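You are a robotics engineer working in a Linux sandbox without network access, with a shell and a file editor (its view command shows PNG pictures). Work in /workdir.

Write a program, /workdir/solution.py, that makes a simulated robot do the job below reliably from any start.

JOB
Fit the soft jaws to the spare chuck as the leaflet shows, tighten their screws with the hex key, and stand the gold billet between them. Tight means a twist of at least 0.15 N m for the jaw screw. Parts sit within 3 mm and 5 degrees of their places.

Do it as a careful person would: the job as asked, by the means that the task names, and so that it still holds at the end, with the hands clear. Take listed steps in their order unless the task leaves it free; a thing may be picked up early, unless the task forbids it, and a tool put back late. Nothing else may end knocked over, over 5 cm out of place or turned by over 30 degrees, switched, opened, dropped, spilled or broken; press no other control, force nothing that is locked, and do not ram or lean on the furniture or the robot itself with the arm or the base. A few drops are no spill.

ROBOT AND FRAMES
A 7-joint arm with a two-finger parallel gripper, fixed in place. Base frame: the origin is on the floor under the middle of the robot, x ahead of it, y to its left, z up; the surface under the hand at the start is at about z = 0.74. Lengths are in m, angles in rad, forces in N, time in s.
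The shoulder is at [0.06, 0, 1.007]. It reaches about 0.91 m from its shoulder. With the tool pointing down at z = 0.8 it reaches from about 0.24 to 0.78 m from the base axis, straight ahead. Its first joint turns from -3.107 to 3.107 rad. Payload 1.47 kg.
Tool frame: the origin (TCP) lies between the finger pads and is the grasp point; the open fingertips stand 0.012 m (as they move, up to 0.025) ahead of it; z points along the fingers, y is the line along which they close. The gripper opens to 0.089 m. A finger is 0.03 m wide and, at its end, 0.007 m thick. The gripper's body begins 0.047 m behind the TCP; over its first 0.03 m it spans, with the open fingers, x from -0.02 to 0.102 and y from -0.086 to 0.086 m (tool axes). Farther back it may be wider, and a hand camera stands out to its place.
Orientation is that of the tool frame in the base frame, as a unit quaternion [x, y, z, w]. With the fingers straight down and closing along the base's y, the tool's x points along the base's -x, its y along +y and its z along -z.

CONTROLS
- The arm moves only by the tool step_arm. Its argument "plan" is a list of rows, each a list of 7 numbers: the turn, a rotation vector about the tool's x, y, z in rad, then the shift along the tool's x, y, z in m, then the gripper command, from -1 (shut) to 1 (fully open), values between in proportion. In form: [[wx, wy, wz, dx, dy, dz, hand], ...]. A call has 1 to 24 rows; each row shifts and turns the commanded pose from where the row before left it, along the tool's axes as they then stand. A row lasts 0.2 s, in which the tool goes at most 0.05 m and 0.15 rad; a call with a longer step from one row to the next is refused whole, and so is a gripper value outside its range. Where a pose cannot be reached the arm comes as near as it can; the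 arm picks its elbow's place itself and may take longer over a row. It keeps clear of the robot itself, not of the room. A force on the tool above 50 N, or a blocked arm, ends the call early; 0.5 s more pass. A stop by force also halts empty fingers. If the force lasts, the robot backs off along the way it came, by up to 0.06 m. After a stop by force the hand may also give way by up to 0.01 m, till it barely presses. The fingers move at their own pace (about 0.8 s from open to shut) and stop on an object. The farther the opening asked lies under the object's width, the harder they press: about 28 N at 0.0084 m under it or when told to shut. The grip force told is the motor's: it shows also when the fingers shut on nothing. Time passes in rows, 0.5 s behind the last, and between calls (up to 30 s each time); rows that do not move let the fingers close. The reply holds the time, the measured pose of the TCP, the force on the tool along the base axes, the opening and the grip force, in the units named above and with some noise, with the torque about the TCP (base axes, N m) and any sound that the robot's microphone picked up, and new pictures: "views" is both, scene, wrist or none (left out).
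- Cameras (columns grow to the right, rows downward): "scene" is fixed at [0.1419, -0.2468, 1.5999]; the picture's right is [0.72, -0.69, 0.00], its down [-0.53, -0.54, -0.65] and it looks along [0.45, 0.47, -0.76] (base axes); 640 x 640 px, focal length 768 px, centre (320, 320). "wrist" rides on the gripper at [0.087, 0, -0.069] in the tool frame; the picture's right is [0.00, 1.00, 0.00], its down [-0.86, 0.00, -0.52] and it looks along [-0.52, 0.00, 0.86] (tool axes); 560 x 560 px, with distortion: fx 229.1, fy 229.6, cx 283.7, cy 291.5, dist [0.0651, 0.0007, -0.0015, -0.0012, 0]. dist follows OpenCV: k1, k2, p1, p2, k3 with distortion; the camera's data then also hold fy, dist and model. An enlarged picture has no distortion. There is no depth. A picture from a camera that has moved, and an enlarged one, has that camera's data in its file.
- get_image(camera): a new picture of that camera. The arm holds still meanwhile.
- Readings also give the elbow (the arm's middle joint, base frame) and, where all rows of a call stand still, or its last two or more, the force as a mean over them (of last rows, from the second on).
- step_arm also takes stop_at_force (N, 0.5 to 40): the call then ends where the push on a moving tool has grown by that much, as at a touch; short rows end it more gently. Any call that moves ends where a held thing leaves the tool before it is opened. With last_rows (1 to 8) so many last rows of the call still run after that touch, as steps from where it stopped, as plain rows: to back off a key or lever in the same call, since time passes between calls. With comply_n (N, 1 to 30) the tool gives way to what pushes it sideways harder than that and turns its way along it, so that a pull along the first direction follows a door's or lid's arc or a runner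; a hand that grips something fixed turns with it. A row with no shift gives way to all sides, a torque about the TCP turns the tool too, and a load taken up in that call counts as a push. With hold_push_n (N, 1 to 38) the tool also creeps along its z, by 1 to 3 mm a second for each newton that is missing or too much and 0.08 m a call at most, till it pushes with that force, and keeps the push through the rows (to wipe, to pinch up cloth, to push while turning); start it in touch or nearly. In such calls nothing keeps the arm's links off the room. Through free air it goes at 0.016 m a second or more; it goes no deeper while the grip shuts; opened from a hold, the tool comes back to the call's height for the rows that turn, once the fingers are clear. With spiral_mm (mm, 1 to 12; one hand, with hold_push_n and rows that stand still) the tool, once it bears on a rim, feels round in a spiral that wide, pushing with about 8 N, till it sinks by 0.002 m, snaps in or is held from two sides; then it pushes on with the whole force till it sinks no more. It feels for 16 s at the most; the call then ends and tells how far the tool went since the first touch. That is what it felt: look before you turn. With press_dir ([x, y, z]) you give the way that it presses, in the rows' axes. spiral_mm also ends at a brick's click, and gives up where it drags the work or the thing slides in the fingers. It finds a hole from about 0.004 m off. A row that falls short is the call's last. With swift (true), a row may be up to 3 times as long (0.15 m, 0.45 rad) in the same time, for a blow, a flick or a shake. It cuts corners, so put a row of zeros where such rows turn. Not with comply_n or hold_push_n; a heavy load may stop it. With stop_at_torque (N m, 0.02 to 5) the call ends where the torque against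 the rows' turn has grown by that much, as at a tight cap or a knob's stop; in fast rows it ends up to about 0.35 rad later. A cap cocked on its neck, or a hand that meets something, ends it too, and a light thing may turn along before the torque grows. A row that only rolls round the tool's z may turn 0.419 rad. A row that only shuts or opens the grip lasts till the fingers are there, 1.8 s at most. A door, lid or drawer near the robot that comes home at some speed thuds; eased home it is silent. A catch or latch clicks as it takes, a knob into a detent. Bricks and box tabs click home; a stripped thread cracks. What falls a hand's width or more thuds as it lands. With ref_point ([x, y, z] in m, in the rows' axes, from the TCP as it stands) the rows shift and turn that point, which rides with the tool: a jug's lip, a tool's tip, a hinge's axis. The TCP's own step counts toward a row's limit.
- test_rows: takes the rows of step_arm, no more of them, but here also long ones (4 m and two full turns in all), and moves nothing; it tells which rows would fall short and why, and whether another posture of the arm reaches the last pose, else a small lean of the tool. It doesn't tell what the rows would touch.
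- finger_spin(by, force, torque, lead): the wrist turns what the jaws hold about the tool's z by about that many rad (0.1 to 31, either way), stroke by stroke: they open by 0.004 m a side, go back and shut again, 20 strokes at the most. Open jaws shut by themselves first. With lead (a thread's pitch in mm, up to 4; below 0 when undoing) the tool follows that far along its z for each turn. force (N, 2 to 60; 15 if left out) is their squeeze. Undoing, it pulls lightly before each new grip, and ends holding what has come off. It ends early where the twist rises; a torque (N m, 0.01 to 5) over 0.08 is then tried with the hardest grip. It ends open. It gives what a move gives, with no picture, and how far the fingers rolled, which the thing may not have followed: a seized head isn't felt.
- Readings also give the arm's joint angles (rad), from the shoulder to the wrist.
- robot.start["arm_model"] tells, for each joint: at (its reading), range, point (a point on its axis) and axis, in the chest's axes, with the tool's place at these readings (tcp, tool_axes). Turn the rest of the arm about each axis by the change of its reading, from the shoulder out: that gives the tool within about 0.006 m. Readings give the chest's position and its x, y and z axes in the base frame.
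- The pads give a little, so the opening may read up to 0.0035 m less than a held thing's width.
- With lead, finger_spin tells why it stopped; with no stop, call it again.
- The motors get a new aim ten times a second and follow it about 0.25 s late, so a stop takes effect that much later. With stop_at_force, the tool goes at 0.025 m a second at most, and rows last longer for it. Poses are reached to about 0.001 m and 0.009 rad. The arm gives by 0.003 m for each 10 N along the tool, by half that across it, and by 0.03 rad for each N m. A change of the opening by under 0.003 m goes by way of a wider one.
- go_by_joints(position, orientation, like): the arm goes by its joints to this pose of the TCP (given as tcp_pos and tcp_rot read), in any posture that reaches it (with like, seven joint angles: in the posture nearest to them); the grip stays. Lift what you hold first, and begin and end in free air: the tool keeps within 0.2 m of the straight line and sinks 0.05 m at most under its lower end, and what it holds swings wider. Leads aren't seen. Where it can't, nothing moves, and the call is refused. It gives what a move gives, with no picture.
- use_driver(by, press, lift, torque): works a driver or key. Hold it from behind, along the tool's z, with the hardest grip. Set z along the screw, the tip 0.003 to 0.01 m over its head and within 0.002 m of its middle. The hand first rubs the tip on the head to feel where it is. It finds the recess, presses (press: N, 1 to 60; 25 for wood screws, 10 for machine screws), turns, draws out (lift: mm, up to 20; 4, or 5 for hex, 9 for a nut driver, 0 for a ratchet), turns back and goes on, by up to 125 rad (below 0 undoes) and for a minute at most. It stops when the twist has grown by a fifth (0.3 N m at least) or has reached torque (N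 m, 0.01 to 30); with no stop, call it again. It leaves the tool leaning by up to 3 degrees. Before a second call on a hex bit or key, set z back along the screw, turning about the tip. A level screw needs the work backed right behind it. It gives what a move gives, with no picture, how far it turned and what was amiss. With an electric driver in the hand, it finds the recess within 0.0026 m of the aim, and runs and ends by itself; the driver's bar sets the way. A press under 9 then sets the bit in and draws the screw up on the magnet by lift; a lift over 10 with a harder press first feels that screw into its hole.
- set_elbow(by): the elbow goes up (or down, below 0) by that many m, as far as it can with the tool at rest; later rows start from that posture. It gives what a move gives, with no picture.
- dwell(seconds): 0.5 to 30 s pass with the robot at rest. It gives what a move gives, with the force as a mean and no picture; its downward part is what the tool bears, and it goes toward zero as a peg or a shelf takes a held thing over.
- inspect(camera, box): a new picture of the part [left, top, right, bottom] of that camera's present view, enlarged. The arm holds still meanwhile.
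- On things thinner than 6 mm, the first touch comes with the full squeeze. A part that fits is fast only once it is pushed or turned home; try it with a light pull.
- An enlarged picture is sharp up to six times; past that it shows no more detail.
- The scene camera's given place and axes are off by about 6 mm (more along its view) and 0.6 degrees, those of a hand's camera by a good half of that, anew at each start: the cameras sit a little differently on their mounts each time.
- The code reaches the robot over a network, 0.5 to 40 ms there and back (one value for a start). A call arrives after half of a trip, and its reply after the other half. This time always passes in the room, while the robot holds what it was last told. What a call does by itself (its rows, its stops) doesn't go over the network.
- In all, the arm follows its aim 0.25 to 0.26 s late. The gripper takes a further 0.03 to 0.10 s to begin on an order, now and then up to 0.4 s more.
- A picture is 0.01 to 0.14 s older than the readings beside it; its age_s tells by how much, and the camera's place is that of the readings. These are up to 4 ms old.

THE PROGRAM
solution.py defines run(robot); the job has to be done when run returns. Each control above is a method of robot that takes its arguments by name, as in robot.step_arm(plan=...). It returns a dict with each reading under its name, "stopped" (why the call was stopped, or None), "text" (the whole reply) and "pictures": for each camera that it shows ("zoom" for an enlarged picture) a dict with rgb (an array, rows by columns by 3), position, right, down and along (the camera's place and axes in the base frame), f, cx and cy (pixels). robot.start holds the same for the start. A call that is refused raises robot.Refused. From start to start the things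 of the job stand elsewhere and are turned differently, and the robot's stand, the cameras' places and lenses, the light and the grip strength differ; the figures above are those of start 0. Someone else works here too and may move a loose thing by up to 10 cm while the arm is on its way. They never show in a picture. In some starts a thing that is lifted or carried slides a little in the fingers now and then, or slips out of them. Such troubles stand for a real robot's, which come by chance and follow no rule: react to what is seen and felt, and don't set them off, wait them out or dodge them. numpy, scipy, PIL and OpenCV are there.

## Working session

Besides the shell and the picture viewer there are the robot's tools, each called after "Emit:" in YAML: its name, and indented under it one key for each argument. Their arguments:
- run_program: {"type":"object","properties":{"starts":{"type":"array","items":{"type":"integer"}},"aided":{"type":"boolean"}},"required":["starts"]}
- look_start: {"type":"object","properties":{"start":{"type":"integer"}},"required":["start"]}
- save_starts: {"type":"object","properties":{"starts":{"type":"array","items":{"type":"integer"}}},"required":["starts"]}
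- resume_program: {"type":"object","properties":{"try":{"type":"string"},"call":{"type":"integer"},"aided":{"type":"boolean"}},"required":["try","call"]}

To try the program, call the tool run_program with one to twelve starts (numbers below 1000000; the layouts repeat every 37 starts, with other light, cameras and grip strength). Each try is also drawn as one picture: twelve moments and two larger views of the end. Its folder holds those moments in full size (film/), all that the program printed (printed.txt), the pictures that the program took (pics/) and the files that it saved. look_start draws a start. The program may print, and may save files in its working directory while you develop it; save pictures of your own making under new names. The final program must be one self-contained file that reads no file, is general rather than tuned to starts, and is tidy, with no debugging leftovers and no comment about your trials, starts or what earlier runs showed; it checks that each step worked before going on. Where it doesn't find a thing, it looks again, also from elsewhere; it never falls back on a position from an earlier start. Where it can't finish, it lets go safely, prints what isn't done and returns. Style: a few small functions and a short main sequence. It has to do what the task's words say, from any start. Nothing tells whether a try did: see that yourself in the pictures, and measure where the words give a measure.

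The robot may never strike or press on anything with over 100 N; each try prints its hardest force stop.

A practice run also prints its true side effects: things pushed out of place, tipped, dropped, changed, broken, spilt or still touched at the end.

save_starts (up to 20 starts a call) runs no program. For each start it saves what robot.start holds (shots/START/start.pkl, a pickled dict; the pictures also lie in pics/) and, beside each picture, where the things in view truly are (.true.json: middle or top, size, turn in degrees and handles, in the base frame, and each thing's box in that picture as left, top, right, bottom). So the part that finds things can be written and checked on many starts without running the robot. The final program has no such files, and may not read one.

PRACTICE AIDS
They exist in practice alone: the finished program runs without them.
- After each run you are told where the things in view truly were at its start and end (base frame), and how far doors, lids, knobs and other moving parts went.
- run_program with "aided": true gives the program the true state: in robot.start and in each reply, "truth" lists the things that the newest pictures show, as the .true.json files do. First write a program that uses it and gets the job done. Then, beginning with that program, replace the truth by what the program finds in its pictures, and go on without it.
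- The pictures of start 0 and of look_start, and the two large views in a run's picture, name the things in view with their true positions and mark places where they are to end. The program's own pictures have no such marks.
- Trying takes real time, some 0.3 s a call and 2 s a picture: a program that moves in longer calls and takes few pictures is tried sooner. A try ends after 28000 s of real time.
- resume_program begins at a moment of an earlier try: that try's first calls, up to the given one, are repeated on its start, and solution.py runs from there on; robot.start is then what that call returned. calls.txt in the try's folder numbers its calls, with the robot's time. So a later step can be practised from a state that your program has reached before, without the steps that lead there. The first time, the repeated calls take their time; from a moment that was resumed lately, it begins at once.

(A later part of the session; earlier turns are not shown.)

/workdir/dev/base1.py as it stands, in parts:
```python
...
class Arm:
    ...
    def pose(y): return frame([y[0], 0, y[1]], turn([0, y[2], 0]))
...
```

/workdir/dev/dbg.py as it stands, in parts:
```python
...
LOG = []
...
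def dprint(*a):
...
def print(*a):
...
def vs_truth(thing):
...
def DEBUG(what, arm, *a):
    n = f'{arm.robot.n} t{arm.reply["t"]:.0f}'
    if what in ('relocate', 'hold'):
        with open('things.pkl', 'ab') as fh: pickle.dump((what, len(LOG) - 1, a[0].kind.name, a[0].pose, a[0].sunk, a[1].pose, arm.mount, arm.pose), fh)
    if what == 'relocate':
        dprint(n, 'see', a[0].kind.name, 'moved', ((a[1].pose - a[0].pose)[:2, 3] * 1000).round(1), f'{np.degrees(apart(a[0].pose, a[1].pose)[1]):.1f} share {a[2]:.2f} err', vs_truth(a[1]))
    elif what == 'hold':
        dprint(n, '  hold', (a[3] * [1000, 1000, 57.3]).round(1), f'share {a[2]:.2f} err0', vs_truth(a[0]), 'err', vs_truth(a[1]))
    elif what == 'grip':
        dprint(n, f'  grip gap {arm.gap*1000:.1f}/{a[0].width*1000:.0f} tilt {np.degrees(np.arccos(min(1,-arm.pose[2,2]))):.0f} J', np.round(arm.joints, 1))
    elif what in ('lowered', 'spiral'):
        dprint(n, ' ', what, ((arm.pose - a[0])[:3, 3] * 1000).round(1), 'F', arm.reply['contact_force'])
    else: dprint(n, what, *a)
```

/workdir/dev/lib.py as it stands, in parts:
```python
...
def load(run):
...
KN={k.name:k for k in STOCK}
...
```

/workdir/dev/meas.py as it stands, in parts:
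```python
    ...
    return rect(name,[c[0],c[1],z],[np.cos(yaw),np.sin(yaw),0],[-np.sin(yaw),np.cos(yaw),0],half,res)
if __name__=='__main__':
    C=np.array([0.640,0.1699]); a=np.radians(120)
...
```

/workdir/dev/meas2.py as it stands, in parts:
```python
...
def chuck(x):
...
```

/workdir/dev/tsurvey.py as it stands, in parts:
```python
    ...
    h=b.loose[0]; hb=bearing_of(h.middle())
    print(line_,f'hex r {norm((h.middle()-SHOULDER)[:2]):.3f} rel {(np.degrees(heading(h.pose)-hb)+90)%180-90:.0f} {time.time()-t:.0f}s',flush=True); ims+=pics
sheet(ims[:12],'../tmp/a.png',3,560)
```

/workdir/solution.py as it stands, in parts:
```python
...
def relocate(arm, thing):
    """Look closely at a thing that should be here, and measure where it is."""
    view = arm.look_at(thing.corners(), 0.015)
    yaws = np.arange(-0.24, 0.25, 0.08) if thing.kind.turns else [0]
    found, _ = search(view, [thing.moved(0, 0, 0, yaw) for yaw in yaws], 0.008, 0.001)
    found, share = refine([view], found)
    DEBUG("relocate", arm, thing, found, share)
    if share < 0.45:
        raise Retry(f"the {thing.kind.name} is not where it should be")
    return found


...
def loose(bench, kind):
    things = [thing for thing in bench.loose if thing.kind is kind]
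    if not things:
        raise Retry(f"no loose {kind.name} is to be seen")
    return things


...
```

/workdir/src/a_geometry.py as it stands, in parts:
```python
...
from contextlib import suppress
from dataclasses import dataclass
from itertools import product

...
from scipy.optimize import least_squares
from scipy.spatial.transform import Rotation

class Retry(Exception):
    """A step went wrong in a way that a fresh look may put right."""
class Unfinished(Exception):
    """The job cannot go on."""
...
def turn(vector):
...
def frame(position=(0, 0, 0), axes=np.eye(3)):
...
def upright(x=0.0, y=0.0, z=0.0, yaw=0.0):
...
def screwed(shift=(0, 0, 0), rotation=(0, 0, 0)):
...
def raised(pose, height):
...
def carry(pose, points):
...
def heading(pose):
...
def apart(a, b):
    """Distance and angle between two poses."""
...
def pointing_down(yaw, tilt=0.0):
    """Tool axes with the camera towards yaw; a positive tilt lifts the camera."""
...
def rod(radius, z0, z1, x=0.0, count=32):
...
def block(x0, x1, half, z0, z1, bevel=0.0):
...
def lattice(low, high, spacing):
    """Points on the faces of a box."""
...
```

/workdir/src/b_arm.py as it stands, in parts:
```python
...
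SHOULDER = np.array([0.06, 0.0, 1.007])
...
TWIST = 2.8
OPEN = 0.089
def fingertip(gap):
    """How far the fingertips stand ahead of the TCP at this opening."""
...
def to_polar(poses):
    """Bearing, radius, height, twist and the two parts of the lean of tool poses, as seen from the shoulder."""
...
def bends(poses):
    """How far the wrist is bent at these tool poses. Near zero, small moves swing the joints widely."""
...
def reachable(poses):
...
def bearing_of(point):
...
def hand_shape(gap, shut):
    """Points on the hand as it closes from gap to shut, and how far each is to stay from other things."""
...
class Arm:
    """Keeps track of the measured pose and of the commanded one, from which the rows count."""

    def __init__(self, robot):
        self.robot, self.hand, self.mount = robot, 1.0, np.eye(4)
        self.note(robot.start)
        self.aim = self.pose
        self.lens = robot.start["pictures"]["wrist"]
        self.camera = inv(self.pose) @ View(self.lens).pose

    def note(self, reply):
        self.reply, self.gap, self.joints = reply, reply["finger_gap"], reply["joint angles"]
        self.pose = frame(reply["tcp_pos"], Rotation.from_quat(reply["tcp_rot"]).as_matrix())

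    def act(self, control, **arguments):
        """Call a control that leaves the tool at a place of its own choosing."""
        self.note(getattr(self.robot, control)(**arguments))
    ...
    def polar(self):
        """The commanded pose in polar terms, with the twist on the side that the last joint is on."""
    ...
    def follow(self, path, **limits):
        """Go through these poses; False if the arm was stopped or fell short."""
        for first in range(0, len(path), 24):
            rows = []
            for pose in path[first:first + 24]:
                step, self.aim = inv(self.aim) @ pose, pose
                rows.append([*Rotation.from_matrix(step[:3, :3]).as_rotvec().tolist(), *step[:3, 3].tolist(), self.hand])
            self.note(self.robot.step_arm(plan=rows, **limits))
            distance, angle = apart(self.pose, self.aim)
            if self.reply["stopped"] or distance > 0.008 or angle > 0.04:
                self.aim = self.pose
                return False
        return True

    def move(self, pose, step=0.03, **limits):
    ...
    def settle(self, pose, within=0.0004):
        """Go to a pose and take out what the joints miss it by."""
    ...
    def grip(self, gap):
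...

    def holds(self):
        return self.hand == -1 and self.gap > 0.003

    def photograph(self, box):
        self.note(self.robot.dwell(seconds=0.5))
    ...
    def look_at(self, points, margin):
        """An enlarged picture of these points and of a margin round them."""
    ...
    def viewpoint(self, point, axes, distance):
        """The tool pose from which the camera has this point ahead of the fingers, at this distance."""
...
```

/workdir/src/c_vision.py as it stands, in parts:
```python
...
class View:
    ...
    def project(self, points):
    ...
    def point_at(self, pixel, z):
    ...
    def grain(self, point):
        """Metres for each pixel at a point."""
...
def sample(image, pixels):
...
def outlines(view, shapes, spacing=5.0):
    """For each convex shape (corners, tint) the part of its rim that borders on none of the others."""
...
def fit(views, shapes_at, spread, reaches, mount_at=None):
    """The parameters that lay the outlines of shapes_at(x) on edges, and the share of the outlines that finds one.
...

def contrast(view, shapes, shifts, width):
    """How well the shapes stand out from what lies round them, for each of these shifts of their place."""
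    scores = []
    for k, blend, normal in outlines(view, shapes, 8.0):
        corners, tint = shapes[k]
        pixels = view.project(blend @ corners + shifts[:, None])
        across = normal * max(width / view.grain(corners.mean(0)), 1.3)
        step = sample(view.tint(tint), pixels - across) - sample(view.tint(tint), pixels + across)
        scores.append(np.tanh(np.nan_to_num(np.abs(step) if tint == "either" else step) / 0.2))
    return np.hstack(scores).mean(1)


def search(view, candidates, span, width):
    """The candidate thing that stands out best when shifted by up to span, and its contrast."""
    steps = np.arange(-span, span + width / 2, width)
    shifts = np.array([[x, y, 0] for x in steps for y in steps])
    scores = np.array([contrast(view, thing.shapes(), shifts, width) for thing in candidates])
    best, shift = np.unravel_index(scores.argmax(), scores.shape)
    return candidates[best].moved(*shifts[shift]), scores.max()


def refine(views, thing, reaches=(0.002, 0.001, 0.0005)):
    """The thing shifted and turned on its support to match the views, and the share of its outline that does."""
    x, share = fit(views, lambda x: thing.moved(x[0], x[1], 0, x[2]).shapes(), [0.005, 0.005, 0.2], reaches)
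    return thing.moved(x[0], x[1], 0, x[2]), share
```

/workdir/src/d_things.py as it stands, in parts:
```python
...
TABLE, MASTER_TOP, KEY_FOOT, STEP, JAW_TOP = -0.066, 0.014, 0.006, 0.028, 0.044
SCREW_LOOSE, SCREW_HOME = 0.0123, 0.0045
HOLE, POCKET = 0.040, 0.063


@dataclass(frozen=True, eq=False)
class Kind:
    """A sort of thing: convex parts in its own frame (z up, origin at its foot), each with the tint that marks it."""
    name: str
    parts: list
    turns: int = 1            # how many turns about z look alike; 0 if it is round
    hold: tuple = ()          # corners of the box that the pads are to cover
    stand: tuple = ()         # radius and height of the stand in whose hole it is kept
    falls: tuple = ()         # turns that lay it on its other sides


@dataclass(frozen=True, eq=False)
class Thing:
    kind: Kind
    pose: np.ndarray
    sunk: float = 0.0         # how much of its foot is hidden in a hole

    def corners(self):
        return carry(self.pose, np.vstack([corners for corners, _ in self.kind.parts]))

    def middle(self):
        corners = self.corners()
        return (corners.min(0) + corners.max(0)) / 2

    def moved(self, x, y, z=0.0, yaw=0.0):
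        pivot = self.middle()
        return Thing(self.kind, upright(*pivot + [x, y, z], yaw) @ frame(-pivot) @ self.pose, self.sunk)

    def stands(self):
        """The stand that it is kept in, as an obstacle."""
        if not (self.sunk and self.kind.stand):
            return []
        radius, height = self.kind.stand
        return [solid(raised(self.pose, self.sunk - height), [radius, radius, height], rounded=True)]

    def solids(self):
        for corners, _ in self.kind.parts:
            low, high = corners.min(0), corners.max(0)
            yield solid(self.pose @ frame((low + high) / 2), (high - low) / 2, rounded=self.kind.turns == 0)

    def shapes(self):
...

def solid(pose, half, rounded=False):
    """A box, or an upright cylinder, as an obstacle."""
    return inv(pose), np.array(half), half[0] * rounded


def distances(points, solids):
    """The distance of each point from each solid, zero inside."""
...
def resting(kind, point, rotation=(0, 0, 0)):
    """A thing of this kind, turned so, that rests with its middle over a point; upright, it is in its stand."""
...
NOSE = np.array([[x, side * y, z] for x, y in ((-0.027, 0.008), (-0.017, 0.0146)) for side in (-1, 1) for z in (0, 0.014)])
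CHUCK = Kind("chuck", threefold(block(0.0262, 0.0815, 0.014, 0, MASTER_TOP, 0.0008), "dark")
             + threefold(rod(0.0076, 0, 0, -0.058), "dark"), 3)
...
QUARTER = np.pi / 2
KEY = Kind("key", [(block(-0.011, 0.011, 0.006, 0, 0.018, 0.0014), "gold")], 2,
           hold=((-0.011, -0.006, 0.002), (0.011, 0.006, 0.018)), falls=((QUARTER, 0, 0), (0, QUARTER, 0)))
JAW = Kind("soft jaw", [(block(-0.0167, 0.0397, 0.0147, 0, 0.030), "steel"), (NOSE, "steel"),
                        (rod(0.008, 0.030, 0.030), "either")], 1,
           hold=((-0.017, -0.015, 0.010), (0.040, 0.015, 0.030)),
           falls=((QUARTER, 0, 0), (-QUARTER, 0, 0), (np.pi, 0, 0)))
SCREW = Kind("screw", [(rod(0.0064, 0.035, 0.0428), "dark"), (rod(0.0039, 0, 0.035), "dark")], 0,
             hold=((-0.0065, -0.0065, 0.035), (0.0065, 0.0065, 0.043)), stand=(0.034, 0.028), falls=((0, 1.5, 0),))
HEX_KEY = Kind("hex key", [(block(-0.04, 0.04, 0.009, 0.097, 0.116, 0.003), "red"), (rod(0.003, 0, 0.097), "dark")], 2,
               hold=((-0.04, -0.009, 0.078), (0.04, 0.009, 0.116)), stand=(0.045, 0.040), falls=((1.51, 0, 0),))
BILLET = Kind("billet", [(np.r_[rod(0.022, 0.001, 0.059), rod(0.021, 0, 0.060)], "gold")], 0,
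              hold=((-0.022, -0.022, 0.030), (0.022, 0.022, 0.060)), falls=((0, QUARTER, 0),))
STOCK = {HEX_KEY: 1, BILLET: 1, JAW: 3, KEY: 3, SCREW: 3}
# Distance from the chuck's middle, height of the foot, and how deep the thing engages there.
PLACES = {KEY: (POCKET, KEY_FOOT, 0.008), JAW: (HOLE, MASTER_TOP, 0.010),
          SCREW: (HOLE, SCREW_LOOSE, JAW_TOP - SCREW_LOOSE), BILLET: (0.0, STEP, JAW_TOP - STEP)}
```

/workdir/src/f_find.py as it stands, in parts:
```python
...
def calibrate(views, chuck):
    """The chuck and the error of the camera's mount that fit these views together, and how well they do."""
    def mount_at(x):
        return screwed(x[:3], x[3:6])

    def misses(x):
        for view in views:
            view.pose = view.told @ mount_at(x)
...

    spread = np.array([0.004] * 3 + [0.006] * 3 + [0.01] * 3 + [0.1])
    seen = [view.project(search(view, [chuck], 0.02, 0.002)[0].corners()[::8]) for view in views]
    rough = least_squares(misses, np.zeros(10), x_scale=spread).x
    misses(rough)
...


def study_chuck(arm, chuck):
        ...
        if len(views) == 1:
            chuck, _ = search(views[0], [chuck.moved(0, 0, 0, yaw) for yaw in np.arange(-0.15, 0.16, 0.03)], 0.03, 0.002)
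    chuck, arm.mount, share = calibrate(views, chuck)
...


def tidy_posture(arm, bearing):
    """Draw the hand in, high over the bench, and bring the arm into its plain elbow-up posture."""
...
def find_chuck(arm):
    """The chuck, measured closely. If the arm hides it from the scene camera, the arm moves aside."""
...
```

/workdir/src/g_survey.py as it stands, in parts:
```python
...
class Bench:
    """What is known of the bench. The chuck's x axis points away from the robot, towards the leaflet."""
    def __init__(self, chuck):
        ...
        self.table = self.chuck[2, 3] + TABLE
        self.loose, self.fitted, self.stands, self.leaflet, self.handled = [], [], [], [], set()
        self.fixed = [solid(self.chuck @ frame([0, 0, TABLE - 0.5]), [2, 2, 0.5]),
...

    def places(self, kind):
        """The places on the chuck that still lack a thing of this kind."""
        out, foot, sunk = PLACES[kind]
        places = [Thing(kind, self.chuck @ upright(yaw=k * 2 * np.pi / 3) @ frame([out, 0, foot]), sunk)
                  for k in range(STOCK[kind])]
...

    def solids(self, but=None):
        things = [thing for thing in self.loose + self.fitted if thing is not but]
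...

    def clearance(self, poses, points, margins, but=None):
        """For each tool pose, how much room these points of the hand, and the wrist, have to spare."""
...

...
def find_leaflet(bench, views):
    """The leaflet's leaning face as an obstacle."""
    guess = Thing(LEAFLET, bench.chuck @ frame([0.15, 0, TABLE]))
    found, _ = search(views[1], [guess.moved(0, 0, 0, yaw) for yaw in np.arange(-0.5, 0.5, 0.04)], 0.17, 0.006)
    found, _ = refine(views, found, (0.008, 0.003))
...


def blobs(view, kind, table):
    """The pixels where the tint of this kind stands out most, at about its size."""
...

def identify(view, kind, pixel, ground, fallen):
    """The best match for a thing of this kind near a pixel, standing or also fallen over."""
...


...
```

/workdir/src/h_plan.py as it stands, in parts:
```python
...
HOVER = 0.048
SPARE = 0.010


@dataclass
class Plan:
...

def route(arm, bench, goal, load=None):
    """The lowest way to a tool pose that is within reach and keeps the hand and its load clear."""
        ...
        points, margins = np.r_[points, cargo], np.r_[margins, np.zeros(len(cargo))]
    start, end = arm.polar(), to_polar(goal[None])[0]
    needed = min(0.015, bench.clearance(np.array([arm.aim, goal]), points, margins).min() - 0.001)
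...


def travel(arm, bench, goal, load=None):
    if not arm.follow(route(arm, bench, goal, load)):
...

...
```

```bash
cd /workdir && python3 - <<'E'
def sub(p, old, new):
    s=open(p).read(); assert old in s, (p, old); open(p,'w').write(s.replace(old,new))
def between(p, a, b, new):
    s=open(p).read(); i=s.index(a); j=s.index(b, i) if b else len(s); open(p,'w').write(s[:i]+new+s[j:])
sub('src/a_geometry.py','from dataclasses import dataclass\n','from dataclasses import dataclass, replace\nfrom functools import cached_property\n')
sub('src/a_geometry.py','from scipy.spatial.transform','from scipy.spatial import ConvexHull\nfrom scipy.spatial.transform')
# arm
sub('src/b_arm.py','self.robot, self.hand, self.mount = robot, 1.0, np.eye(4)','self.robot, self.hand, self.mount, self.load = robot, 1.0, np.eye(4), None')
sub('src/b_arm.py','''Rotation.from_quat(reply["tcp_rot"]).as_matrix())
''','''Rotation.from_quat(reply["tcp_rot"]).as_matrix())
        if self.hand > -1 or self.gap < 0.003:
            self.load = None
''')
sub('src/b_arm.py','''    def holds(self):
        return self.hand == -1 and self.gap > 0.003

''','')
sub('src/b_arm.py','''    """Keeps track of the measured pose and of the commanded one, from which the rows count."""''','''    """Keeps track of the measured pose, the commanded one from which the rows count, and the load in tool terms."""''')
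# vision
between('src/c_vision.py','def contrast(','def search(','''def standing_out(view, shapes, shifts, width):
    """How well each bit of the shapes' outline stands out, from -1 to 1, for each of these shifts of their place."""
    scores = []
    for k, blend, normal in outlines(view, shapes, 8.0):
        corners, tint = shapes[k]
        pixels = view.project(blend @ corners + shifts[:, None])
        across = normal * max(width / view.grain(corners.mean(0)), 1.3)
        step = sample(view.tint(tint), pixels - across) - sample(view.tint(tint), pixels + across)
        scores.append(np.tanh(np.nan_to_num(np.abs(step) if tint == "either" else step) / 0.2))
    return np.hstack(scores)


def contrasts(views, thing, width=0.0015):
    return np.array([standing_out(view, thing.shapes(), np.zeros((1, 3)), width).mean() for view in views])


''')
between('src/c_vision.py','def search(','def refine(','''def search(view, candidates, span, width):
    """The candidate thing that stands out best when shifted by up to span."""
    steps = np.arange(-span, span + width / 2, width)
    shifts = np.array([[x, y, 0] for x in steps for y in steps])
    scores = np.array([standing_out(view, thing.shapes(), shifts, width).mean(1) for thing in candidates])
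    best, shift = np.unravel_index(scores.argmax(), scores.shape)
    return candidates[best].moved(*shifts[shift])


''')
sub('src/f_find.py','search(view, [chuck], 0.02, 0.002)[0].corners()','search(view, [chuck], 0.02, 0.002).corners()')
sub('src/f_find.py','chuck, _ = search(','chuck = search(')
# things
between('src/d_things.py','@dataclass(frozen=True, eq=False)\nclass Kind','def solid(','''@dataclass(frozen=True, eq=False)
class Kind:
    """A sort of thing: convex parts in its own frame (z up, origin at its foot), each with the tint that marks it."""
    name: str
    parts: list
    turns: int = 1            # how many turns about z look alike; 0 if it is round
    holds: tuple = ()         # corners of the boxes that the pads can take it by
    stand: tuple = ()         # radius and height of the stand in whose hole it is kept
    falls: tuple = ()         # turns that lay it on its other sides

    @cached_property
    def corners(self):
        return np.vstack([corners for corners, _ in self.parts])

    @cached_property
    def hulls(self):
        return [ConvexHull(corners) if tint == "steel" else None for corners, tint in self.parts]


@dataclass(frozen=True, eq=False)
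class Thing:
    kind: Kind
    pose: np.ndarray
    sunk: float = 0.0         # how deep its foot is in a hole
    wobbly: bool = False      # whether that hole lets it lean

    def corners(self):
        return carry(self.pose, self.kind.corners)

    def middle(self):
        corners = self.corners()
        return (corners.min(0) + corners.max(0)) / 2

    def stands_up(self):
        return self.pose[2, 2] > 0.9

    def moved(self, x, y, z=0.0, yaw=0.0):
        """The thing shifted and turned; of a wobbly one, only the top shifts."""
        if self.wobbly:
            height = 0.9 * self.kind.corners[:, 2].max()
            return replace(self, pose=frame(self.pose[:3, 3], turn([-y / height, x / height, yaw]) @ self.pose[:3, :3]))
        pivot = self.middle()
        return replace(self, pose=upright(*pivot + [x, y, z], yaw) @ frame(-pivot) @ self.pose)

    def solids(self):
        for corners, _ in self.kind.parts:
            low, high = corners.min(0), corners.max(0)
            yield solid(self.pose @ frame((low + high) / 2), (high - low) / 2, rounded=self.kind.turns == 0)

    def shapes(self):
        """What a camera can make out. Bright steel mirrors the bench in all faces but the upper ones."""
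        up = np.round(self.pose[2, :3] / np.abs(self.pose[2, :3]).max() * 0.501)
        shapes = []
        for (corners, tint), hull in zip(self.kind.parts, self.kind.hulls):
            if hull:
                corners = corners[np.unique(hull.simplices[hull.equations[:, :3] @ up > 0.75])]
            if len(corners) and (tint != "either" or (corners @ up).min() >= (self.kind.corners @ up).max()):
                shapes.append((carry(self.pose, np.maximum(corners, [-1, -1, self.sunk or -1])), tint))
        if self.kind is SCREW and self.sunk > SCREW.stand[1]:
            shapes.append((carry(self.pose, rod(COUNTERBORE, self.sunk, self.sunk)), "dark"))
        return shapes


''')
sub('src/d_things.py','HOLE, POCKET = 0.040, 0.063','HOLE, POCKET, COUNTERBORE = 0.040, 0.063, 0.008')
between('src/d_things.py','KEY = Kind(','STOCK =','''KEY = Kind("key", [(block(-0.011, 0.011, 0.006, 0, 0.018, 0.0014), "gold")], 2,
           holds=[((-0.011, -0.006, 0.002), (0.011, 0.006, 0.018))], falls=((QUARTER, 0, 0), (0, QUARTER, 0)))
JAW = Kind("soft jaw", [(block(-0.0167, 0.0397, 0.0147, 0, 0.030), "steel"), (NOSE, "steel"),
                        (rod(COUNTERBORE, 0.030, 0.030), "either"), (block(0.0115, 0.0345, 0.0065, 0, 0), "either")], 1,
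           holds=[((-0.017, -0.015, 0.010), (0.040, 0.015, 0.030)), ((-0.027, -0.008, 0), (0.040, 0.008, 0.014))],
           falls=((QUARTER, 0, 0), (-QUARTER, 0, 0), (np.pi, 0, 0)))
SCREW = Kind("screw", [(rod(0.0064, 0.035, 0.0428), "dark"), (rod(0.0039, 0, 0.035), "dark")], 0,
             holds=[((-0.0065, -0.0065, 0.035), (0.0065, 0.0065, 0.043))], stand=(0.034, 0.028), falls=((0, 1.5, 0),))
HEX_KEY = Kind("hex key", [(block(-0.04, 0.04, 0.009, 0.097, 0.116, 0.003), "red"), (rod(0.003, 0, 0.097), "dark")], 2,
               holds=[((-0.04, -0.009, 0.097), (0.04, 0.009, 0.116))], stand=(0.045, 0.040), falls=((1.51, 0, 0),))
BILLET = Kind("billet", [(np.r_[rod(0.022, 0.001, 0.059), rod(0.021, 0, 0.060)], "gold")], 0,
              holds=[((-0.022, -0.022, 0.030), (0.022, 0.022, 0.060))], falls=((0, QUARTER, 0),))
''')
# survey
p='src/g_survey.py'
sub(p,'self.loose, self.fitted, self.stands, self.leaflet, self.handled = [], [], [], [], set()','self.loose, self.fitted, self.leaflet, self.handled = [], [], [], set()\n        self.homes, self.origin = {SCREW: [], HEX_KEY: []}, None')
between(p,'    def solids(self, but=None):','    def clearance','''    def missing(self, kind):
        return STOCK[kind] - sum(thing.kind is kind for thing in self.loose + self.fitted)

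    def stands(self):
        """The screws' rack and the hex key's holder as obstacles."""
        return [solid(frame([*home.pose[:2, 3], self.table]), [kind.stand[0], *kind.stand], rounded=True)
                for kind, homes in self.homes.items() for home in homes]

    def solids(self, but=None):
        things = [thing for thing in self.loose + self.fitted if thing is not but]
        return self.fixed + self.leaflet + self.stands() + [s for thing in things for s in thing.solids()]

''')
sub(p,'found, _ = search(views[1]','found = search(views[1]')
between(p,'def identify(',None,'''def guesses(view, kind, pixel, ground, rotations):
    """For each way that a thing of this kind may lie, its best match near a pixel."""
    size = np.ptp(kind.parts[0][0], axis=0).max()
    for rotation in rotations:
        thing = resting(kind, [0, 0, ground], rotation)
        marked = view.point_at(pixel, thing.shapes()[0][0][:, 2].mean())
        turns = 1 if any(rotation) and kind is not KEY else kind.turns
        turned = [thing.moved(0, 0, 0, yaw) for yaw in (np.arange(0, 2 * np.pi / turns, 0.17) if turns else [0])]
        yield search(view, [t.moved(*marked - t.shapes()[0][0].mean(0)) for t in turned], 0.36 * size, 0.06 * size)


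def ways_to_lie(bench, kind, ground):
    standing = [(0, 0, 0)] if ground < bench.table + 0.002 or (kind in bench.handled and not kind.stand) else []
    return standing + list(kind.falls if kind in bench.handled else ())


def shows(views, thing):
    return contrasts(views, thing).max() > (0.85 if thing.kind is SCREW else 0.62)


def spot(bench, views, kind):
    """The things of this kind in these views that lie clear of all things known so far, the clearest first."""
    matches = []
    for view in views:
        grounds = [(pixel, bench.ground(view, pixel)) for pixel in blobs(view, kind, bench.table)]
        for pixel, z in [(pixel, z) for pixel, z in grounds if z and ways_to_lie(bench, kind, z)][:8]:
            for guess in guesses(view, kind, pixel, z, ways_to_lie(bench, kind, z)):
                matches.append(refine([view], guess, (0.003, 0.0015))[0])
    things = []
    for thing in sorted(matches, key=lambda thing: -np.maximum(contrasts(views, thing) - 0.5, 0).sum()):
        taken = [s for other in bench.loose + bench.fitted + things for s in other.solids()]
        if shows(views, thing) and (not taken or distances(thing.middle(), taken).min() > 0.005):
            things.append(thing)
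    return things


def close_views(arm, bench, thing):
    """Close pictures of a thing from two sides."""
    middle, views = thing.middle(), []
    for side in (1, -1):
        poses = np.array([arm.viewpoint(middle, pointing_down(bearing_of(middle) + side * twist, tilt), distance)
                          for distance in (0.24, 0.32) for twist, tilt in ((1.3, 0.7), (0.8, 0.7), (0.4, 0.8), (1.3, 0.2))])
        good = reachable(poses) & (bends(poses) > 0.35) & (bench.clearance(poses, *hand_shape(arm.gap, arm.gap)) > 0.02)
        if good.any():
            travel(arm, bench, poses[good.argmax()])
            views.append(arm.look_at(thing.corners(), 0.025))
    return views


def examine(arm, bench, stray):
    """Note how a stray thing lies, if it is one; it may also have dropped into its place."""
    views, kind = close_views(arm, bench, stray), stray.kind
    ground = bench.table if stray.sunk else stray.corners()[:, 2].min()
    places = [place for place in bench.places(kind) if norm(place.middle() - stray.middle()) < 0.03]
    options = [guess for view in views for guess in guesses(
        view, kind, view.project(stray.shapes()[0][0].mean(0)), ground, ways_to_lie(bench, kind, ground))]
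    options = [refine(views, option, (0.003, 0.0015, 0.0007))[0] for option in options + places]
    best = max(options, default=None, key=lambda thing: sum(
        (standing_out(view, thing.shapes(), np.zeros((1, 3)), 0.0007) - 0.35).sum() for view in views))
    DEBUG("examine", arm, stray, best, views)
    if best and shows(views, best):
        (bench.fitted if any(sits(best, place) for place in places) else bench.loose).append(best)


def sits(thing, place):
    distance, angle = apart(thing.pose, place.pose)
    return distance < 0.003 and (angle < 0.09 or not thing.kind.turns)


def overview(arm, bench, x, y):
    """A picture from high over this place of the bench."""
    goal = arm.viewpoint(carry(bench.chuck, [x, y, TABLE]), pointing_down(heading(bench.chuck), 0.35), 0.42)
    travel(arm, bench, goal)
    return arm.photograph([114, 5, 454, 345])


def note_homes(bench, things):
    """Things newly seen in a stand tell where that stand is. The hex key may also be parked in the screws' rack."""
    for kind in bench.homes:
        homes = [thing for thing in things if thing.kind is kind and thing.sunk]
        if homes and not (kind is HEX_KEY and any(apart(homes[0].pose, h.pose)[0] < 0.03 for h in bench.homes[SCREW])):
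            bench.homes[kind] = [thing for thing in bench.loose if thing.kind is kind and thing.sunk]


def survey(arm, bench):
    """Check the known things and find the others; where one stays missing, look from further places."""
    views = []
    for places in ([(0, 0.24), (0, 0), (0.1, -0.28), (-0.06, -0.26)],
                   [(0.1, -0.4), (-0.15, -0.4), (-0.15, 0), (-0.15, 0.4), (0.1, 0.38)]):
        views += [overview(arm, bench, x, y) for x, y in places]
        bench.leaflet = bench.leaflet or [find_leaflet(bench, views)]
        bench.loose = [thing for thing in bench.loose if shows(views, thing)]
        known = len(bench.loose)
        for kind in filter(bench.missing, sorted(STOCK, key=lambda kind: kind in bench.handled)):
            for thing in spot(bench, views, kind)[:5]:
                if bench.missing(kind):
                    examine(arm, bench, thing) if kind in bench.handled else bench.loose.append(thing)
        note_homes(bench, bench.loose[known:])
        if not any(map(bench.missing, STOCK)):
            return


''')
sub(p,'''        out, foot, sunk = PLACES[kind]
''','''        if kind not in PLACES:
            return []
        out, foot, sunk = PLACES[kind]
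''')
# planning
p='src/h_plan.py'
between(p,'def route(','    start, end = arm.polar()','''def route(arm, bench, goal):
    """The lowest way to a tool pose that is within reach and keeps the hand and its load clear."""
    points, margins = hand_shape(arm.gap, arm.gap)
    if arm.load:
        cargo = carry(arm.load.pose, np.vstack([lattice(c.min(0), c.max(0), 0.012) for c, _ in arm.load.kind.parts]))
        points, margins = np.r_[points, cargo], np.r_[margins, np.zeros(len(cargo))]
''')
between(p,'def travel(',None,'''def travel(arm, bench, goal):
    if not arm.follow(route(arm, bench, goal)):
        raise Retry(arm.reply["stopped"] or "the arm fell short")


def grasps(kind, hold, axes):
    """Grasps with these tool axes at many depths: the tool poses, the width held and how much the pads cover."""
    low, high = np.array(hold)
    spots = np.stack(np.meshgrid(*np.linspace(low, high, 17).T), -1).reshape(-1, 3)
    spots = (spots - (low + high) / 2) @ axes
    if kind.turns:
        width = np.ptp(spots[:, 1])
    else:
        width, spots = high[0] - low[0], spots[norm((spots @ axes.T)[:, :2], axis=1) < 0.3 * high[0]]
    options = list(product(np.linspace(-1, 1.5, 21) * spots[:, 2].max(), (0, -0.004, 0.004, -0.008, 0.008, -0.012, 0.012)))
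    poses = [frame((low + high) / 2, axes) @ frame([side, 0, depth - fingertip(width)]) for depth, side in options]
    cover = [np.mean((np.abs(spots[:, 0] - side) <= 0.015) & (spots[:, 2] <= depth + 1e-6) & (spots[:, 2] > depth - 0.036))
             * (1 - 15 * abs(side)) * (1 + depth) for depth, side in options]
    return np.array(poses), width, np.array(cover) / max(cover)


def strain(pose):
    """How awkward a tool pose is."""
    _, _, _, twist, *lean = to_polar(pose[None])[0]
    if norm(lean) > 1.1 or abs(twist) > TWIST:
        return np.inf
    return 1.5 * norm(lean) + 0.02 * twist ** 2 + 3 * max(0.45 - bends(pose[None])[0], 0)


def usable(bench, poses, width, but=None):
    """Which of these tool poses can be reached from above, with room to open the fingers."""
    good = reachable(poses) & reachable(frame([0, 0, HOVER]) @ poses)
    if good.any():
        good[good] = bench.clearance(poses[good], *hand_shape(min(width + SPARE, OPEN), width), but) > 0
    return good


def choose(bench, things, goals, tilts, least_cover=0.25):
    """The easiest way to take one of the things to one of the goals with a single grasp, or None."""
    kind, options, best, least = things[0].kind, [], None, np.inf
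    for thing, hold, yaw, tilt in product(things, kind.holds, np.arange(0, 6.28, np.pi / (2 if kind.turns else 6)), tilts):
        anchor = frame(np.mean(hold, 0), pointing_down(yaw, tilt))
        cost = strain(thing.pose @ anchor) + (0.8 * abs(np.sin(yaw)) if kind.turns else 0)
        if cost < np.inf and (hold is kind.holds[0] or abs(np.sin(yaw)) > 0.5):
            options.append((cost, thing, hold, anchor))
    for cost, thing, hold, anchor in sorted(options, key=lambda option: option[0]):
        if cost > least:
            break
        poses, width, cover = grasps(kind, hold, anchor[:3, :3])
        good = cover >= least_cover
        good[good] = usable(bench, thing.pose @ poses[good], width)
        poses, cover = poses[good], cover[good]
        for extra, goal in sorted(((strain(goal.pose @ anchor) + 2 * cant(goal), goal) for goal in goals if good.any()),
                                  key=lambda pair: pair[0]):
            if cost + extra - np.log(cover.max()) >= least:
                break
            both = cover * usable(bench, goal.pose @ poses, width, thing)
            if both.any() and cost + extra - np.log(both.max()) < least:
                best, least = Plan(thing, poses[both.argmax()], width, goal), cost + extra - np.log(both.max())
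    return best


def cant(thing):
    """How far a thing is from lying flat on one of its sides."""
    return np.arccos(min(np.abs(thing.pose[2, :3]).max(), 1))


def free_spot(bench, thing):
    """A place on the table near a thing, within easy reach and with room all round."""
    spots = carry(bench.chuck, [[x, y, TABLE] for x in np.arange(-0.18, 0.1, 0.02) for y in np.arange(-0.4, 0.41, 0.02)])
    room = distances(spots + [0, 0, 0.006], bench.solids(thing)[1:]).min(1)
    radius = norm((spots - SHOULDER)[:, :2], axis=1)
    return spots[np.argmax(10 * np.minimum(room, 0.1) - 5 * np.maximum(np.abs(radius - 0.56) - 0.08, 0)
                           - norm(spots - thing.middle(), axis=1))]


def variants(places):
    """The poses in which things at these places look the same."""
    return [replace(place, pose=place.pose @ upright(yaw=yaw)) for place in places
            for yaw in np.arange(0, 6.28, 2 * np.pi / (place.kind.turns or 12))]


def stopovers(bench, thing):
    """Lists of places, the better first, where a thing can be put to be taken anew."""
    kind, spot = thing.kind, free_spot(bench, thing)
    yaws = bearing_of(spot) + np.radians([45, -45, 135, -135, 75, -75, 105, -105, 15, -15, 165, -165])
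    if kind is SCREW:
        empty = [home for home in bench.homes[SCREW] if all(apart(home.pose, t.pose)[0] > 0.01 for t in bench.loose)]
        yield variants([Thing(SCREW, raised(home.pose, 0.009), home.sunk - 0.009) for home in empty])
    elif kind is HEX_KEY:
        yield [Thing(HEX_KEY, upright(*home.pose[:3, 3], yaw), home.sunk, True) for home in bench.homes[SCREW] for yaw in yaws]
    else:
        cants = [(0, 0, 0)] + [(0.4, 0, 0), (-0.4, 0, 0), (0, 0.4, 0), (0, -0.4, 0)] * (not thing.stands_up())
        yield [resting(kind, spot, cant).moved(0, 0, 0, yaw) for cant in cants for yaw in yaws]
    falls = [np.array(fall) * more for fall in kind.falls[:2] for more in (1, 1.25)]
    yield [resting(kind, spot, fall).moved(0, 0, 0, yaw) for fall in falls for yaw in yaws if not thing.stands_up()]


def plan_stopover(bench, thing):
    for places in stopovers(bench, thing):
        plan = choose(bench, [thing], places, ALL_TILTS)
        if plan:
            return plan
    raise Retry(f"there is no way to take the {thing.kind.name}")


''')
sub(p,'SPARE = 0.010\n','SPARE = 0.010\nSMALL_TILTS, ALL_TILTS = np.radians([0, -10, 10, -20, 20]), np.radians(np.arange(-180, 180, 5))\n')
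E
cat > src/i_handle.py <<'E'
# ---------------------------------------------------------------- handling

def relocate(arm, thing):
    """Look closely at a thing that should be here, and measure where it is."""
    view = arm.look_at(thing.corners(), 0.015)
    yaws = np.arange(-0.24, 0.25, 0.08) if thing.kind.turns else [0]
    found = search(view, [thing.moved(0, 0, 0, yaw) for yaw in yaws], 0.016 if thing.wobbly else 0.008, 0.001)
    found, share = refine([view], found)
    DEBUG("relocate", arm, thing, found, share)
    if share < 0.45:
        raise Retry(f"the {thing.kind.name} is not where it should be")
    return found


def check_hold(arm):
    """Measure how the load has slid and pitched between the fingers."""
    def slid(x):
        return screwed([x[0], 0, x[1]], [0, x[2], 0]) @ arm.load.pose

    def placed(x):
        return Thing(arm.load.kind, arm.pose @ slid(x))

    view = arm.load and arm.look_at(placed(np.zeros(3)).corners(), 0.012)
    if not arm.load:
        raise Retry("the hand has lost its load")
    x, share = fit([view], lambda x: placed(x).shapes(), [0.003, 0.005, 0.05], (0.008, 0.004, 0.002, 0.001, 0.0005))
    DEBUG("hold", arm, placed(np.zeros(3)), placed(x), share, x)
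    arm.load = Thing(arm.load.kind, slid(x))


def pick(arm, bench, plan):
    """Take a thing up."""
    kind = plan.thing.kind
    arm.grip(plan.width + SPARE)
    travel(arm, bench, raised(plan.thing.pose @ plan.grasp, HOVER))
    bench.loose.remove(plan.thing)
    bench.handled.add(kind)
    bench.origin = relocate(arm, plan.thing)
    goal = bench.origin.pose @ plan.grasp
    arm.move(raised(goal, HOVER))
    if not arm.move(raised(goal, 0.001), stop_at_force=5):
        raise Retry(f"the fingers met something on the way to the {kind.name}")
    arm.settle(goal)
    miss = inv(arm.pose) @ goal
    arm.grip(0)
    DEBUG("grip", arm, plan)
    if not -0.004 < arm.gap - plan.width < 0.002:
        arm.grip(max(arm.gap, plan.width) + SPARE)
        raise Retry(f"the fingers did not close on the {kind.name}")
    pitch = Rotation.from_matrix(miss[:3, :3]).as_rotvec() * [0, 1, 0]
    arm.load = Thing(kind, screwed(miss[:3, 3] * [1, 0, 1], pitch) @ inv(plan.grasp))
    if kind.stand:
        bench.homes[kind] = [bench.origin if home is plan.thing else home for home in bench.homes[kind]]
    if not arm.move(raised(goal, HOVER), 0.012) or not arm.load:
        raise Retry(f"the {kind.name} did not come up")


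def lower(arm, seat, depth):
    """Lower the load into a seat of this depth, feeling for the seat if it catches; True if it went in."""
    def short():
        return arm.pose[2, 3] - seat[2, 3]

    slack = min(0.65 * depth, 0.008) if depth else 0.012
    if arm.move(raised(seat, depth + 0.005), stop_at_force=5):
        arm.settle(raised(seat, depth + 0.004))
        arm.move(raised(arm.aim, -depth - 0.008), 0.002, stop_at_force=5)
    DEBUG("lowered", arm, seat)
    for _ in range(2):
        if depth and arm.load and short() > slack:
            arm.act("step_arm", plan=[[0, 0, 0, 0, 0, 0, arm.hand]] * 10, hold_push_n=8, spiral_mm=3,
                    press_dir=(-arm.pose[2, :3]).tolist())
            DEBUG("spiral", arm, seat)
    return arm.load and short() < slack


def put(arm, bench, goal):
    """Carry the load to a place, seat it there and let go; returns it as it is then seen."""
    if goal.kind is HEX_KEY:
        travel(arm, bench, raised(goal.pose @ inv(arm.load.pose), HOVER))
        check_hold(arm)
    seat = goal.pose @ inv(arm.load.pose)
    travel(arm, bench, raised(seat, min(goal.sunk + 0.02, HOVER)))
    seated = lower(arm, seat, goal.sunk)
    if seated:
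        arm.grip(arm.gap + SPARE)
    arm.move(raised(arm.aim, HOVER - max(arm.aim[2, 3] - seat[2, 3], 0)), 0.012)
    if not seated:
        raise Retry(f"the {goal.kind.name} did not go into its place")
    return relocate(arm, settled(bench, goal))


def settled(bench, thing):
    """How a thing that is let go like this comes to rest."""
    if thing.kind is SCREW and 0 < thing.sunk < 0.02:
        return Thing(SCREW, raised(thing.pose, -0.009), thing.sunk + 0.009)
    if cant(thing) < 0.2:
        return thing
    axis = np.abs(thing.pose[2, :3]).argmax()
    hinge = np.cross(thing.pose[:3, axis] * np.sign(thing.pose[2, axis]), [0, 0, 1])
    edge = thing.corners()[thing.corners()[:, 2].argmin()]
    return Thing(thing.kind, screwed(edge, hinge * cant(thing) / norm(hinge)) @ frame(-edge) @ thing.pose)


def loose(bench, kind):
    """The loose things of a kind, the nearest first."""
    things = [thing for thing in bench.loose if thing.kind is kind]
    if not things:
        raise Retry(f"no loose {kind.name} is to be seen")
    return sorted(things, key=lambda thing: norm(thing.middle() - SHOULDER))


def take(arm, bench, kind, planner):
    """Take up a thing of this kind as the planner says; if it finds no way, first bring the thing to a handier place."""
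    for _ in range(4):
        standing = [thing for thing in loose(bench, kind) if thing.stands_up()]
        plan = standing and planner(standing)
        if plan:
            pick(arm, bench, plan)
            return plan.goal
        plan = plan_stopover(bench, loose(bench, kind)[0])
        pick(arm, bench, plan)
        bench.loose.append(put(arm, bench, plan.goal))
    raise Retry(f"the {kind.name} could not be taken up")


E
cat > src/j_job.py <<'E'
# ---------------------------------------------------------------- the job

PITCH = 0.00125
TORQUE = 0.4
DRIVER_DEPTH = 0.032


def fit_part(arm, bench, kind):
    """Bring one more thing of this kind to its place on the chuck, unless none is lacking."""
    if bench.places(kind):
        place = take(arm, bench, kind, lambda things: choose(bench, things, variants(bench.places(kind)), SMALL_TILTS))
        if not sits(put(arm, bench, place), place):
            raise Retry(f"the {kind.name} does not sit right")
        bench.fitted.append(place)


def plan_driver(bench, key):
    """A grasp on the hex key from straight behind, or None."""
    width, length = np.ptp(HEX_KEY.corners, axis=0)[1:]
    options = [frame([0, 0, length - DRIVER_DEPTH + fingertip(width)], pointing_down(yaw)) for yaw in (0, np.pi)]
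    options = [grasp for grasp in options if usable(bench, (key.pose @ grasp)[None], width)[0]]
    return options and Plan(key, min(options, key=lambda grasp: strain(key.pose @ grasp)), width, key)


def put_back(arm, bench):
    """Return the load to where it was taken from."""
    origin = bench.origin
    if origin.wobbly:
        origin = replace(origin, pose=upright(*origin.pose[:3, 3], heading(origin.pose)))
    bench.loose.append(put(arm, bench, origin))


def ready_driver(arm, bench):
    """Have the hex key straight in the hand, and know where its tip is."""
    for _ in range(3):
        if not arm.load:
            take(arm, bench, HEX_KEY, lambda keys: plan_driver(bench, keys[0]))
        clear = carry(bench.chuck, [-0.12, 0, JAW_TOP + 0.13])
        travel(arm, bench, frame(clear, pointing_down(bearing_of(clear))))
        check_hold(arm)
        if abs(arm.load.pose[0, 2]) < 0.06:
            return
        put_back(arm, bench)
    raise Retry("the hex key does not stay straight in the hand")


def tighten(arm, bench, screw):
    """Run a screw down with the hex key until it is tight."""
    for _ in range(10):
        ready_driver(arm, bench)
        head = carry(screw.pose, [0, 0, SCREW.corners[:, 2].max() - bench.driven.get(screw, 0)])
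        axes = pointing_down(bearing_of(head))
        above = frame(head + [0, 0, 0.006] - axes @ arm.load.pose[:3, 3], axes)
        travel(arm, bench, raised(above, 0.012))
        arm.settle(above)
        arm.act("use_driver", by=60, press=10, lift=5, torque=TORQUE)
        result = arm.reply
        DEBUG("driver", arm, result["text"][:400])
        bench.driven[screw] = min(bench.driven.get(screw, 0) + result["turned"] * PITCH / (2 * np.pi), SCREW_LOOSE - SCREW_HOME)
        arm.move(raised(arm.aim, above[2, 3] + 0.012 - arm.aim[2, 3]), 0.006)
        if result["stopped"] and "twist" in result["stopped"]:
            return
    raise Retry("a screw does not come tight")


def stow_key(arm, bench):
    """Return the hex key to its holder, by way of the rack if the holder is too far for the hand as it holds the key."""
    if arm.load:
        put_back(arm, bench)
    home = bench.homes[HEX_KEY][0]
    if apart(loose(bench, HEX_KEY)[0].pose, home.pose)[0] > 0.01:
        place = take(arm, bench, HEX_KEY, lambda keys: choose(bench, keys, variants([home]), ALL_TILTS))
        bench.loose.append(put(arm, bench, place))


def withdraw(arm, bench):
    """Lift the hand clear of everything."""
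    arm.move(raised(arm.aim, 0.03), 0.012)
    tidy_posture(arm, heading(bench.chuck))


def persist(arm, bench, step, *arguments):
    """Do a step; after a mishap, free the hand, look over the bench anew and try again."""
    for attempt in range(8):
        try:
            if attempt:
                if arm.load:
                    put_back(arm, bench)
                withdraw(arm, bench)
                survey(arm, bench)
            return step(arm, bench, *arguments)
        except Retry as mishap:
            print(f"{mishap}; trying again")
    raise Unfinished("a step failed again and again")


def run(robot):
    arm = Arm(robot)
    bench = Bench(find_chuck(arm))
    persist(arm, bench, survey)
    for kind in (KEY, JAW, SCREW):
        while bench.places(kind):
            persist(arm, bench, fit_part, kind)
    for screw in [thing for thing in bench.fitted if thing.kind is SCREW]:
        persist(arm, bench, tighten, screw)
    persist(arm, bench, stow_key)
    persist(arm, bench, fit_part, BILLET)
    withdraw(arm, bench)
E
sed -i 's/self.homes, self.origin = {SCREW: \[\], HEX_KEY: \[\]}, None/self.homes, self.origin, self.driven = {SCREW: [], HEX_KEY: []}, None, {}/' src/g_survey.py
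python3 - <<'E'
p='/workdir/dev/dbg.py'; s=open(p).read()
s=s.replace("    elif what == 'grip':","""    elif what == 'examine':
        b = a[1]
        if b:
            with open('things.pkl', 'ab') as fh:
                for i in range(len(a[2])): pickle.dump((what, len(LOG) - 1 - i, b.kind.name, a[0].pose, b.sunk, b.pose, arm.mount, arm.pose), fh)
        dprint(n, 'examine', a[0].kind.name, a[0].middle().round(3), 'up', a[0].pose[2, :3].round(), '->', b and (b.pose[2, :3].round(), contrasts(a[2], b), 'err', vs_truth(b)))
    elif what == 'grip':""")
s=s.replace("""f'  grip gap {arm.gap*1000:.1f}/{a[0].width*1000:.0f} tilt {np.degrees(np.arccos(min(1,-arm.pose[2,2]))):.0f} J'""","""f'  grip gap {arm.gap*1000:.1f}/{a[0].width*1000:.0f} tilt {np.degrees(np.arccos(min(1,-arm.pose[2,2]))):.0f} bend {bends(arm.pose[None])[0]:.1f} J'""")
open(p,'w').write(s)
E
cat > dev/tplan.py <<'E'
from lib import *
def bench_of(n):
    F,leaf,things=pickle.load(open(f'/workdir/tmp/layout{n}.pkl','rb'))
    b=Bench(Thing(CHUCK,F)); b.leaflet=leaf; b.loose=[Thing(KN[k],p,s) for k,p,s in things]
    if n==30: b.loose.append(resting(HEX_KEY,np.array([0.819,-0.147,b.table])).moved(0,0,0,np.radians(-115)))
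    if n==15: b.loose[-1]=Thing(SCREW,b.chuck@frame([-.0857,-.2839,-.06]),0.022)
    note_homes(b,b.loose)
    return b
def tell(plan,final):
    P=plan.thing.pose@plan.grasp; G=plan.goal.pose@plan.grasp
    tilt=np.degrees(np.arccos(np.clip([-P[2,2],-G[2,2]],-1,1))); deep=plan.thing.kind.corners[:,2].max()-carry(plan.grasp,[0,0,fingertip(plan.width)])[2]
    if final and tilt[0]<21 and min(bends(np.array([P,G])))>0.3 and plan.width<0.05: return f'{plan.thing.kind.name[:3]}{deep*1000:.0f} '
    return f'{plan.thing.kind.name[:3]}[{"" if final else "S "}t{tilt[0]:.0f}/{tilt[1]:.0f} w{plan.width*1000:.0f} d{deep*1000:.0f} c{np.degrees(cant(plan.goal)):.0f} b{np.degrees(min(bends(np.array([P,G])))):.0f}] '
def fake_take(b,kind,planner):
    out=''
    for _ in range(4):
        st=[t for t in loose(b,kind) if t.stands_up()]
        plan=st and planner(st)
        if plan: b.loose.remove(plan.thing); return out+tell(plan,True),plan.goal
        try: plan=plan_stopover(b,loose(b,kind)[0])
        except Retry: break
        out+=tell(plan,False); b.loose.remove(plan.thing); b.loose.append(settled(b,plan.goal))
    th=loose(b,kind)[0]; b.loose.remove(th)
    return out+f'FAIL({kind.name} r{norm((th.middle()-SHOULDER)[:2]):.3f}) ',None
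if __name__=='__main__':
  for n in map(int,sys.argv[1:]):
    b=bench_of(n); out=f'{n} r{norm((b.chuck[:3,3]-SHOULDER)[:2]):.3f}: '; t=time.time()
    for kind in (KEY,JAW,SCREW):
        while b.places(kind):
            o,g=fake_take(b,kind,lambda things: choose(b, things, variants(b.places(kind)), SMALL_TILTS)); out+=o; b.fitted.append(g or b.places(kind)[0])
    o,g=fake_take(b,HEX_KEY,lambda keys: plan_driver(b,keys[0])); out+=o
    if g:
        b.loose.append(g)
        if g.wobbly: o,g=fake_take(b,HEX_KEY,lambda keys: choose(b, keys, variants(b.homes[HEX_KEY]), ALL_TILTS)); out+=o; b.loose+=[g] if g else []
    out+=fake_take(b,BILLET,lambda things: choose(b, things, variants(b.places(BILLET)), SMALL_TILTS))[0]
    print(out.replace('key8 ','k').replace('scr8 ','s').replace('sof2','j2'),f'{time.time()-t:.0f}s',flush=True)
E
cd dev; (OMP_NUM_THREADS=1 python3 tplan.py 0 2 6 11 15 17 19 23 > ../tmp/p1.txt 2>&1 &) ; OMP_NUM_THREADS=1 python3 tplan.py 25 27 28 30 31 34 36 35 > ../tmp/p2.txt 2>&1; sleep 20; cat ../tmp/p1.txt ../tmp/p2.txt
```

```text
0 r0.604: kkkey5 j25 j25 sof[S t45/45 w30 d15 c0 b28] j25 scr9 scr9 scr9 hex32 bil30  22s
2 r0.604: kkkj25 j25 sof[S t35/35 w67 d17 c0 b29] j25 scr9 scr9 scr9 hex32 bil30  23s
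6 r0.531: kkkj25 j25 j24 scr9 scr9 scr9 hex32 bil30  13s
11 r0.630: kkkj25 j25 j25 scr9 scr9 scr9 hex[S t30/30 w80 d26 c0 b27] hex32 hex[t30/30 w80 d26 c0 b27] bil30  25s
15 r0.581: kkkj25 j25 j25 scr9 scr9 scr9 hex[S t45/45 w80 d22 c0 b29] hex32 hex[t45/45 w80 d22 c0 b29] bil30  26s
17 r0.595: kkkey3 j25 sof[S t35/35 w30 d18 c0 b29] j25 sof[S t55/55 w67 d15 c0 b29] j25 scr9 scr9 scr9 hex32 bil30  18s
19 r0.574: kkkey5 j25 sof[t10/10 w67 d25 c0 b39] sof[S t40/40 w30 d17 c0 b32] j25 scr9 scr9 scr9 hex32 bil30  16s
23 r0.594: kkkj25 j25 j21 scr9 scr9 scr9 hex[S t20/20 w18 d29 c0 b28] hex32 hex29 bil30  19s
25 r0.563: kkkj25 j24 j21 scr9 scr9 scr9 hex[S t5/5 w80 d25 c0 b40] hex32 hex[t5/5 w80 d25 c0 b40] bil30  25s
27 r0.599: kkkey[S t20/20 w12 d11 c0 b30] kj25 sof7 sof[S t55/55 w30 d13 c0 b43] j25 scr9 scr9 scr9 hex32 bil30  19s
28 r0.581: kkkj25 j25 j25 scr9 scr9 scr9 hex[S t15/15 w80 d28 c0 b25] hex32 hex[t15/15 w80 d28 c0 b25] bil30  24s
30 r0.605: kkkj25 j21 sof[S t25/25 w30 d20 c0 b28] j25 scr9 scr9 scr9 hex[S t15/15 w80 d27 c0 b26] hex32 hex[t15/15 w80 d27 c0 b26] bil30  30s
31 r0.620: kkkj25 j21 sof[S t25/25 w30 d21 c0 b28] j25 scr9 scr9 scr9 hex[S t5/5 w80 d25 c0 b35] hex32 hex[t5/5 w80 d25 c0 b35] bil30  23s
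34 r0.579: kkkj25 j20 sof[S t35/35 w67 d19 c0 b29] j25 scr9 scr9 scr9 hex32 bil30  17s
36 r0.574: kkkey5 j25 sof[t10/10 w57 d14 c0 b40] sof[S t50/50 w67 d16 c0 b24] j25 scr9 scr9 scr9 hex32 bil30  16s
35 r0.574: kkkj25 j25 j25 scr9 scr9 scr9 hex32 bil30  16s
```

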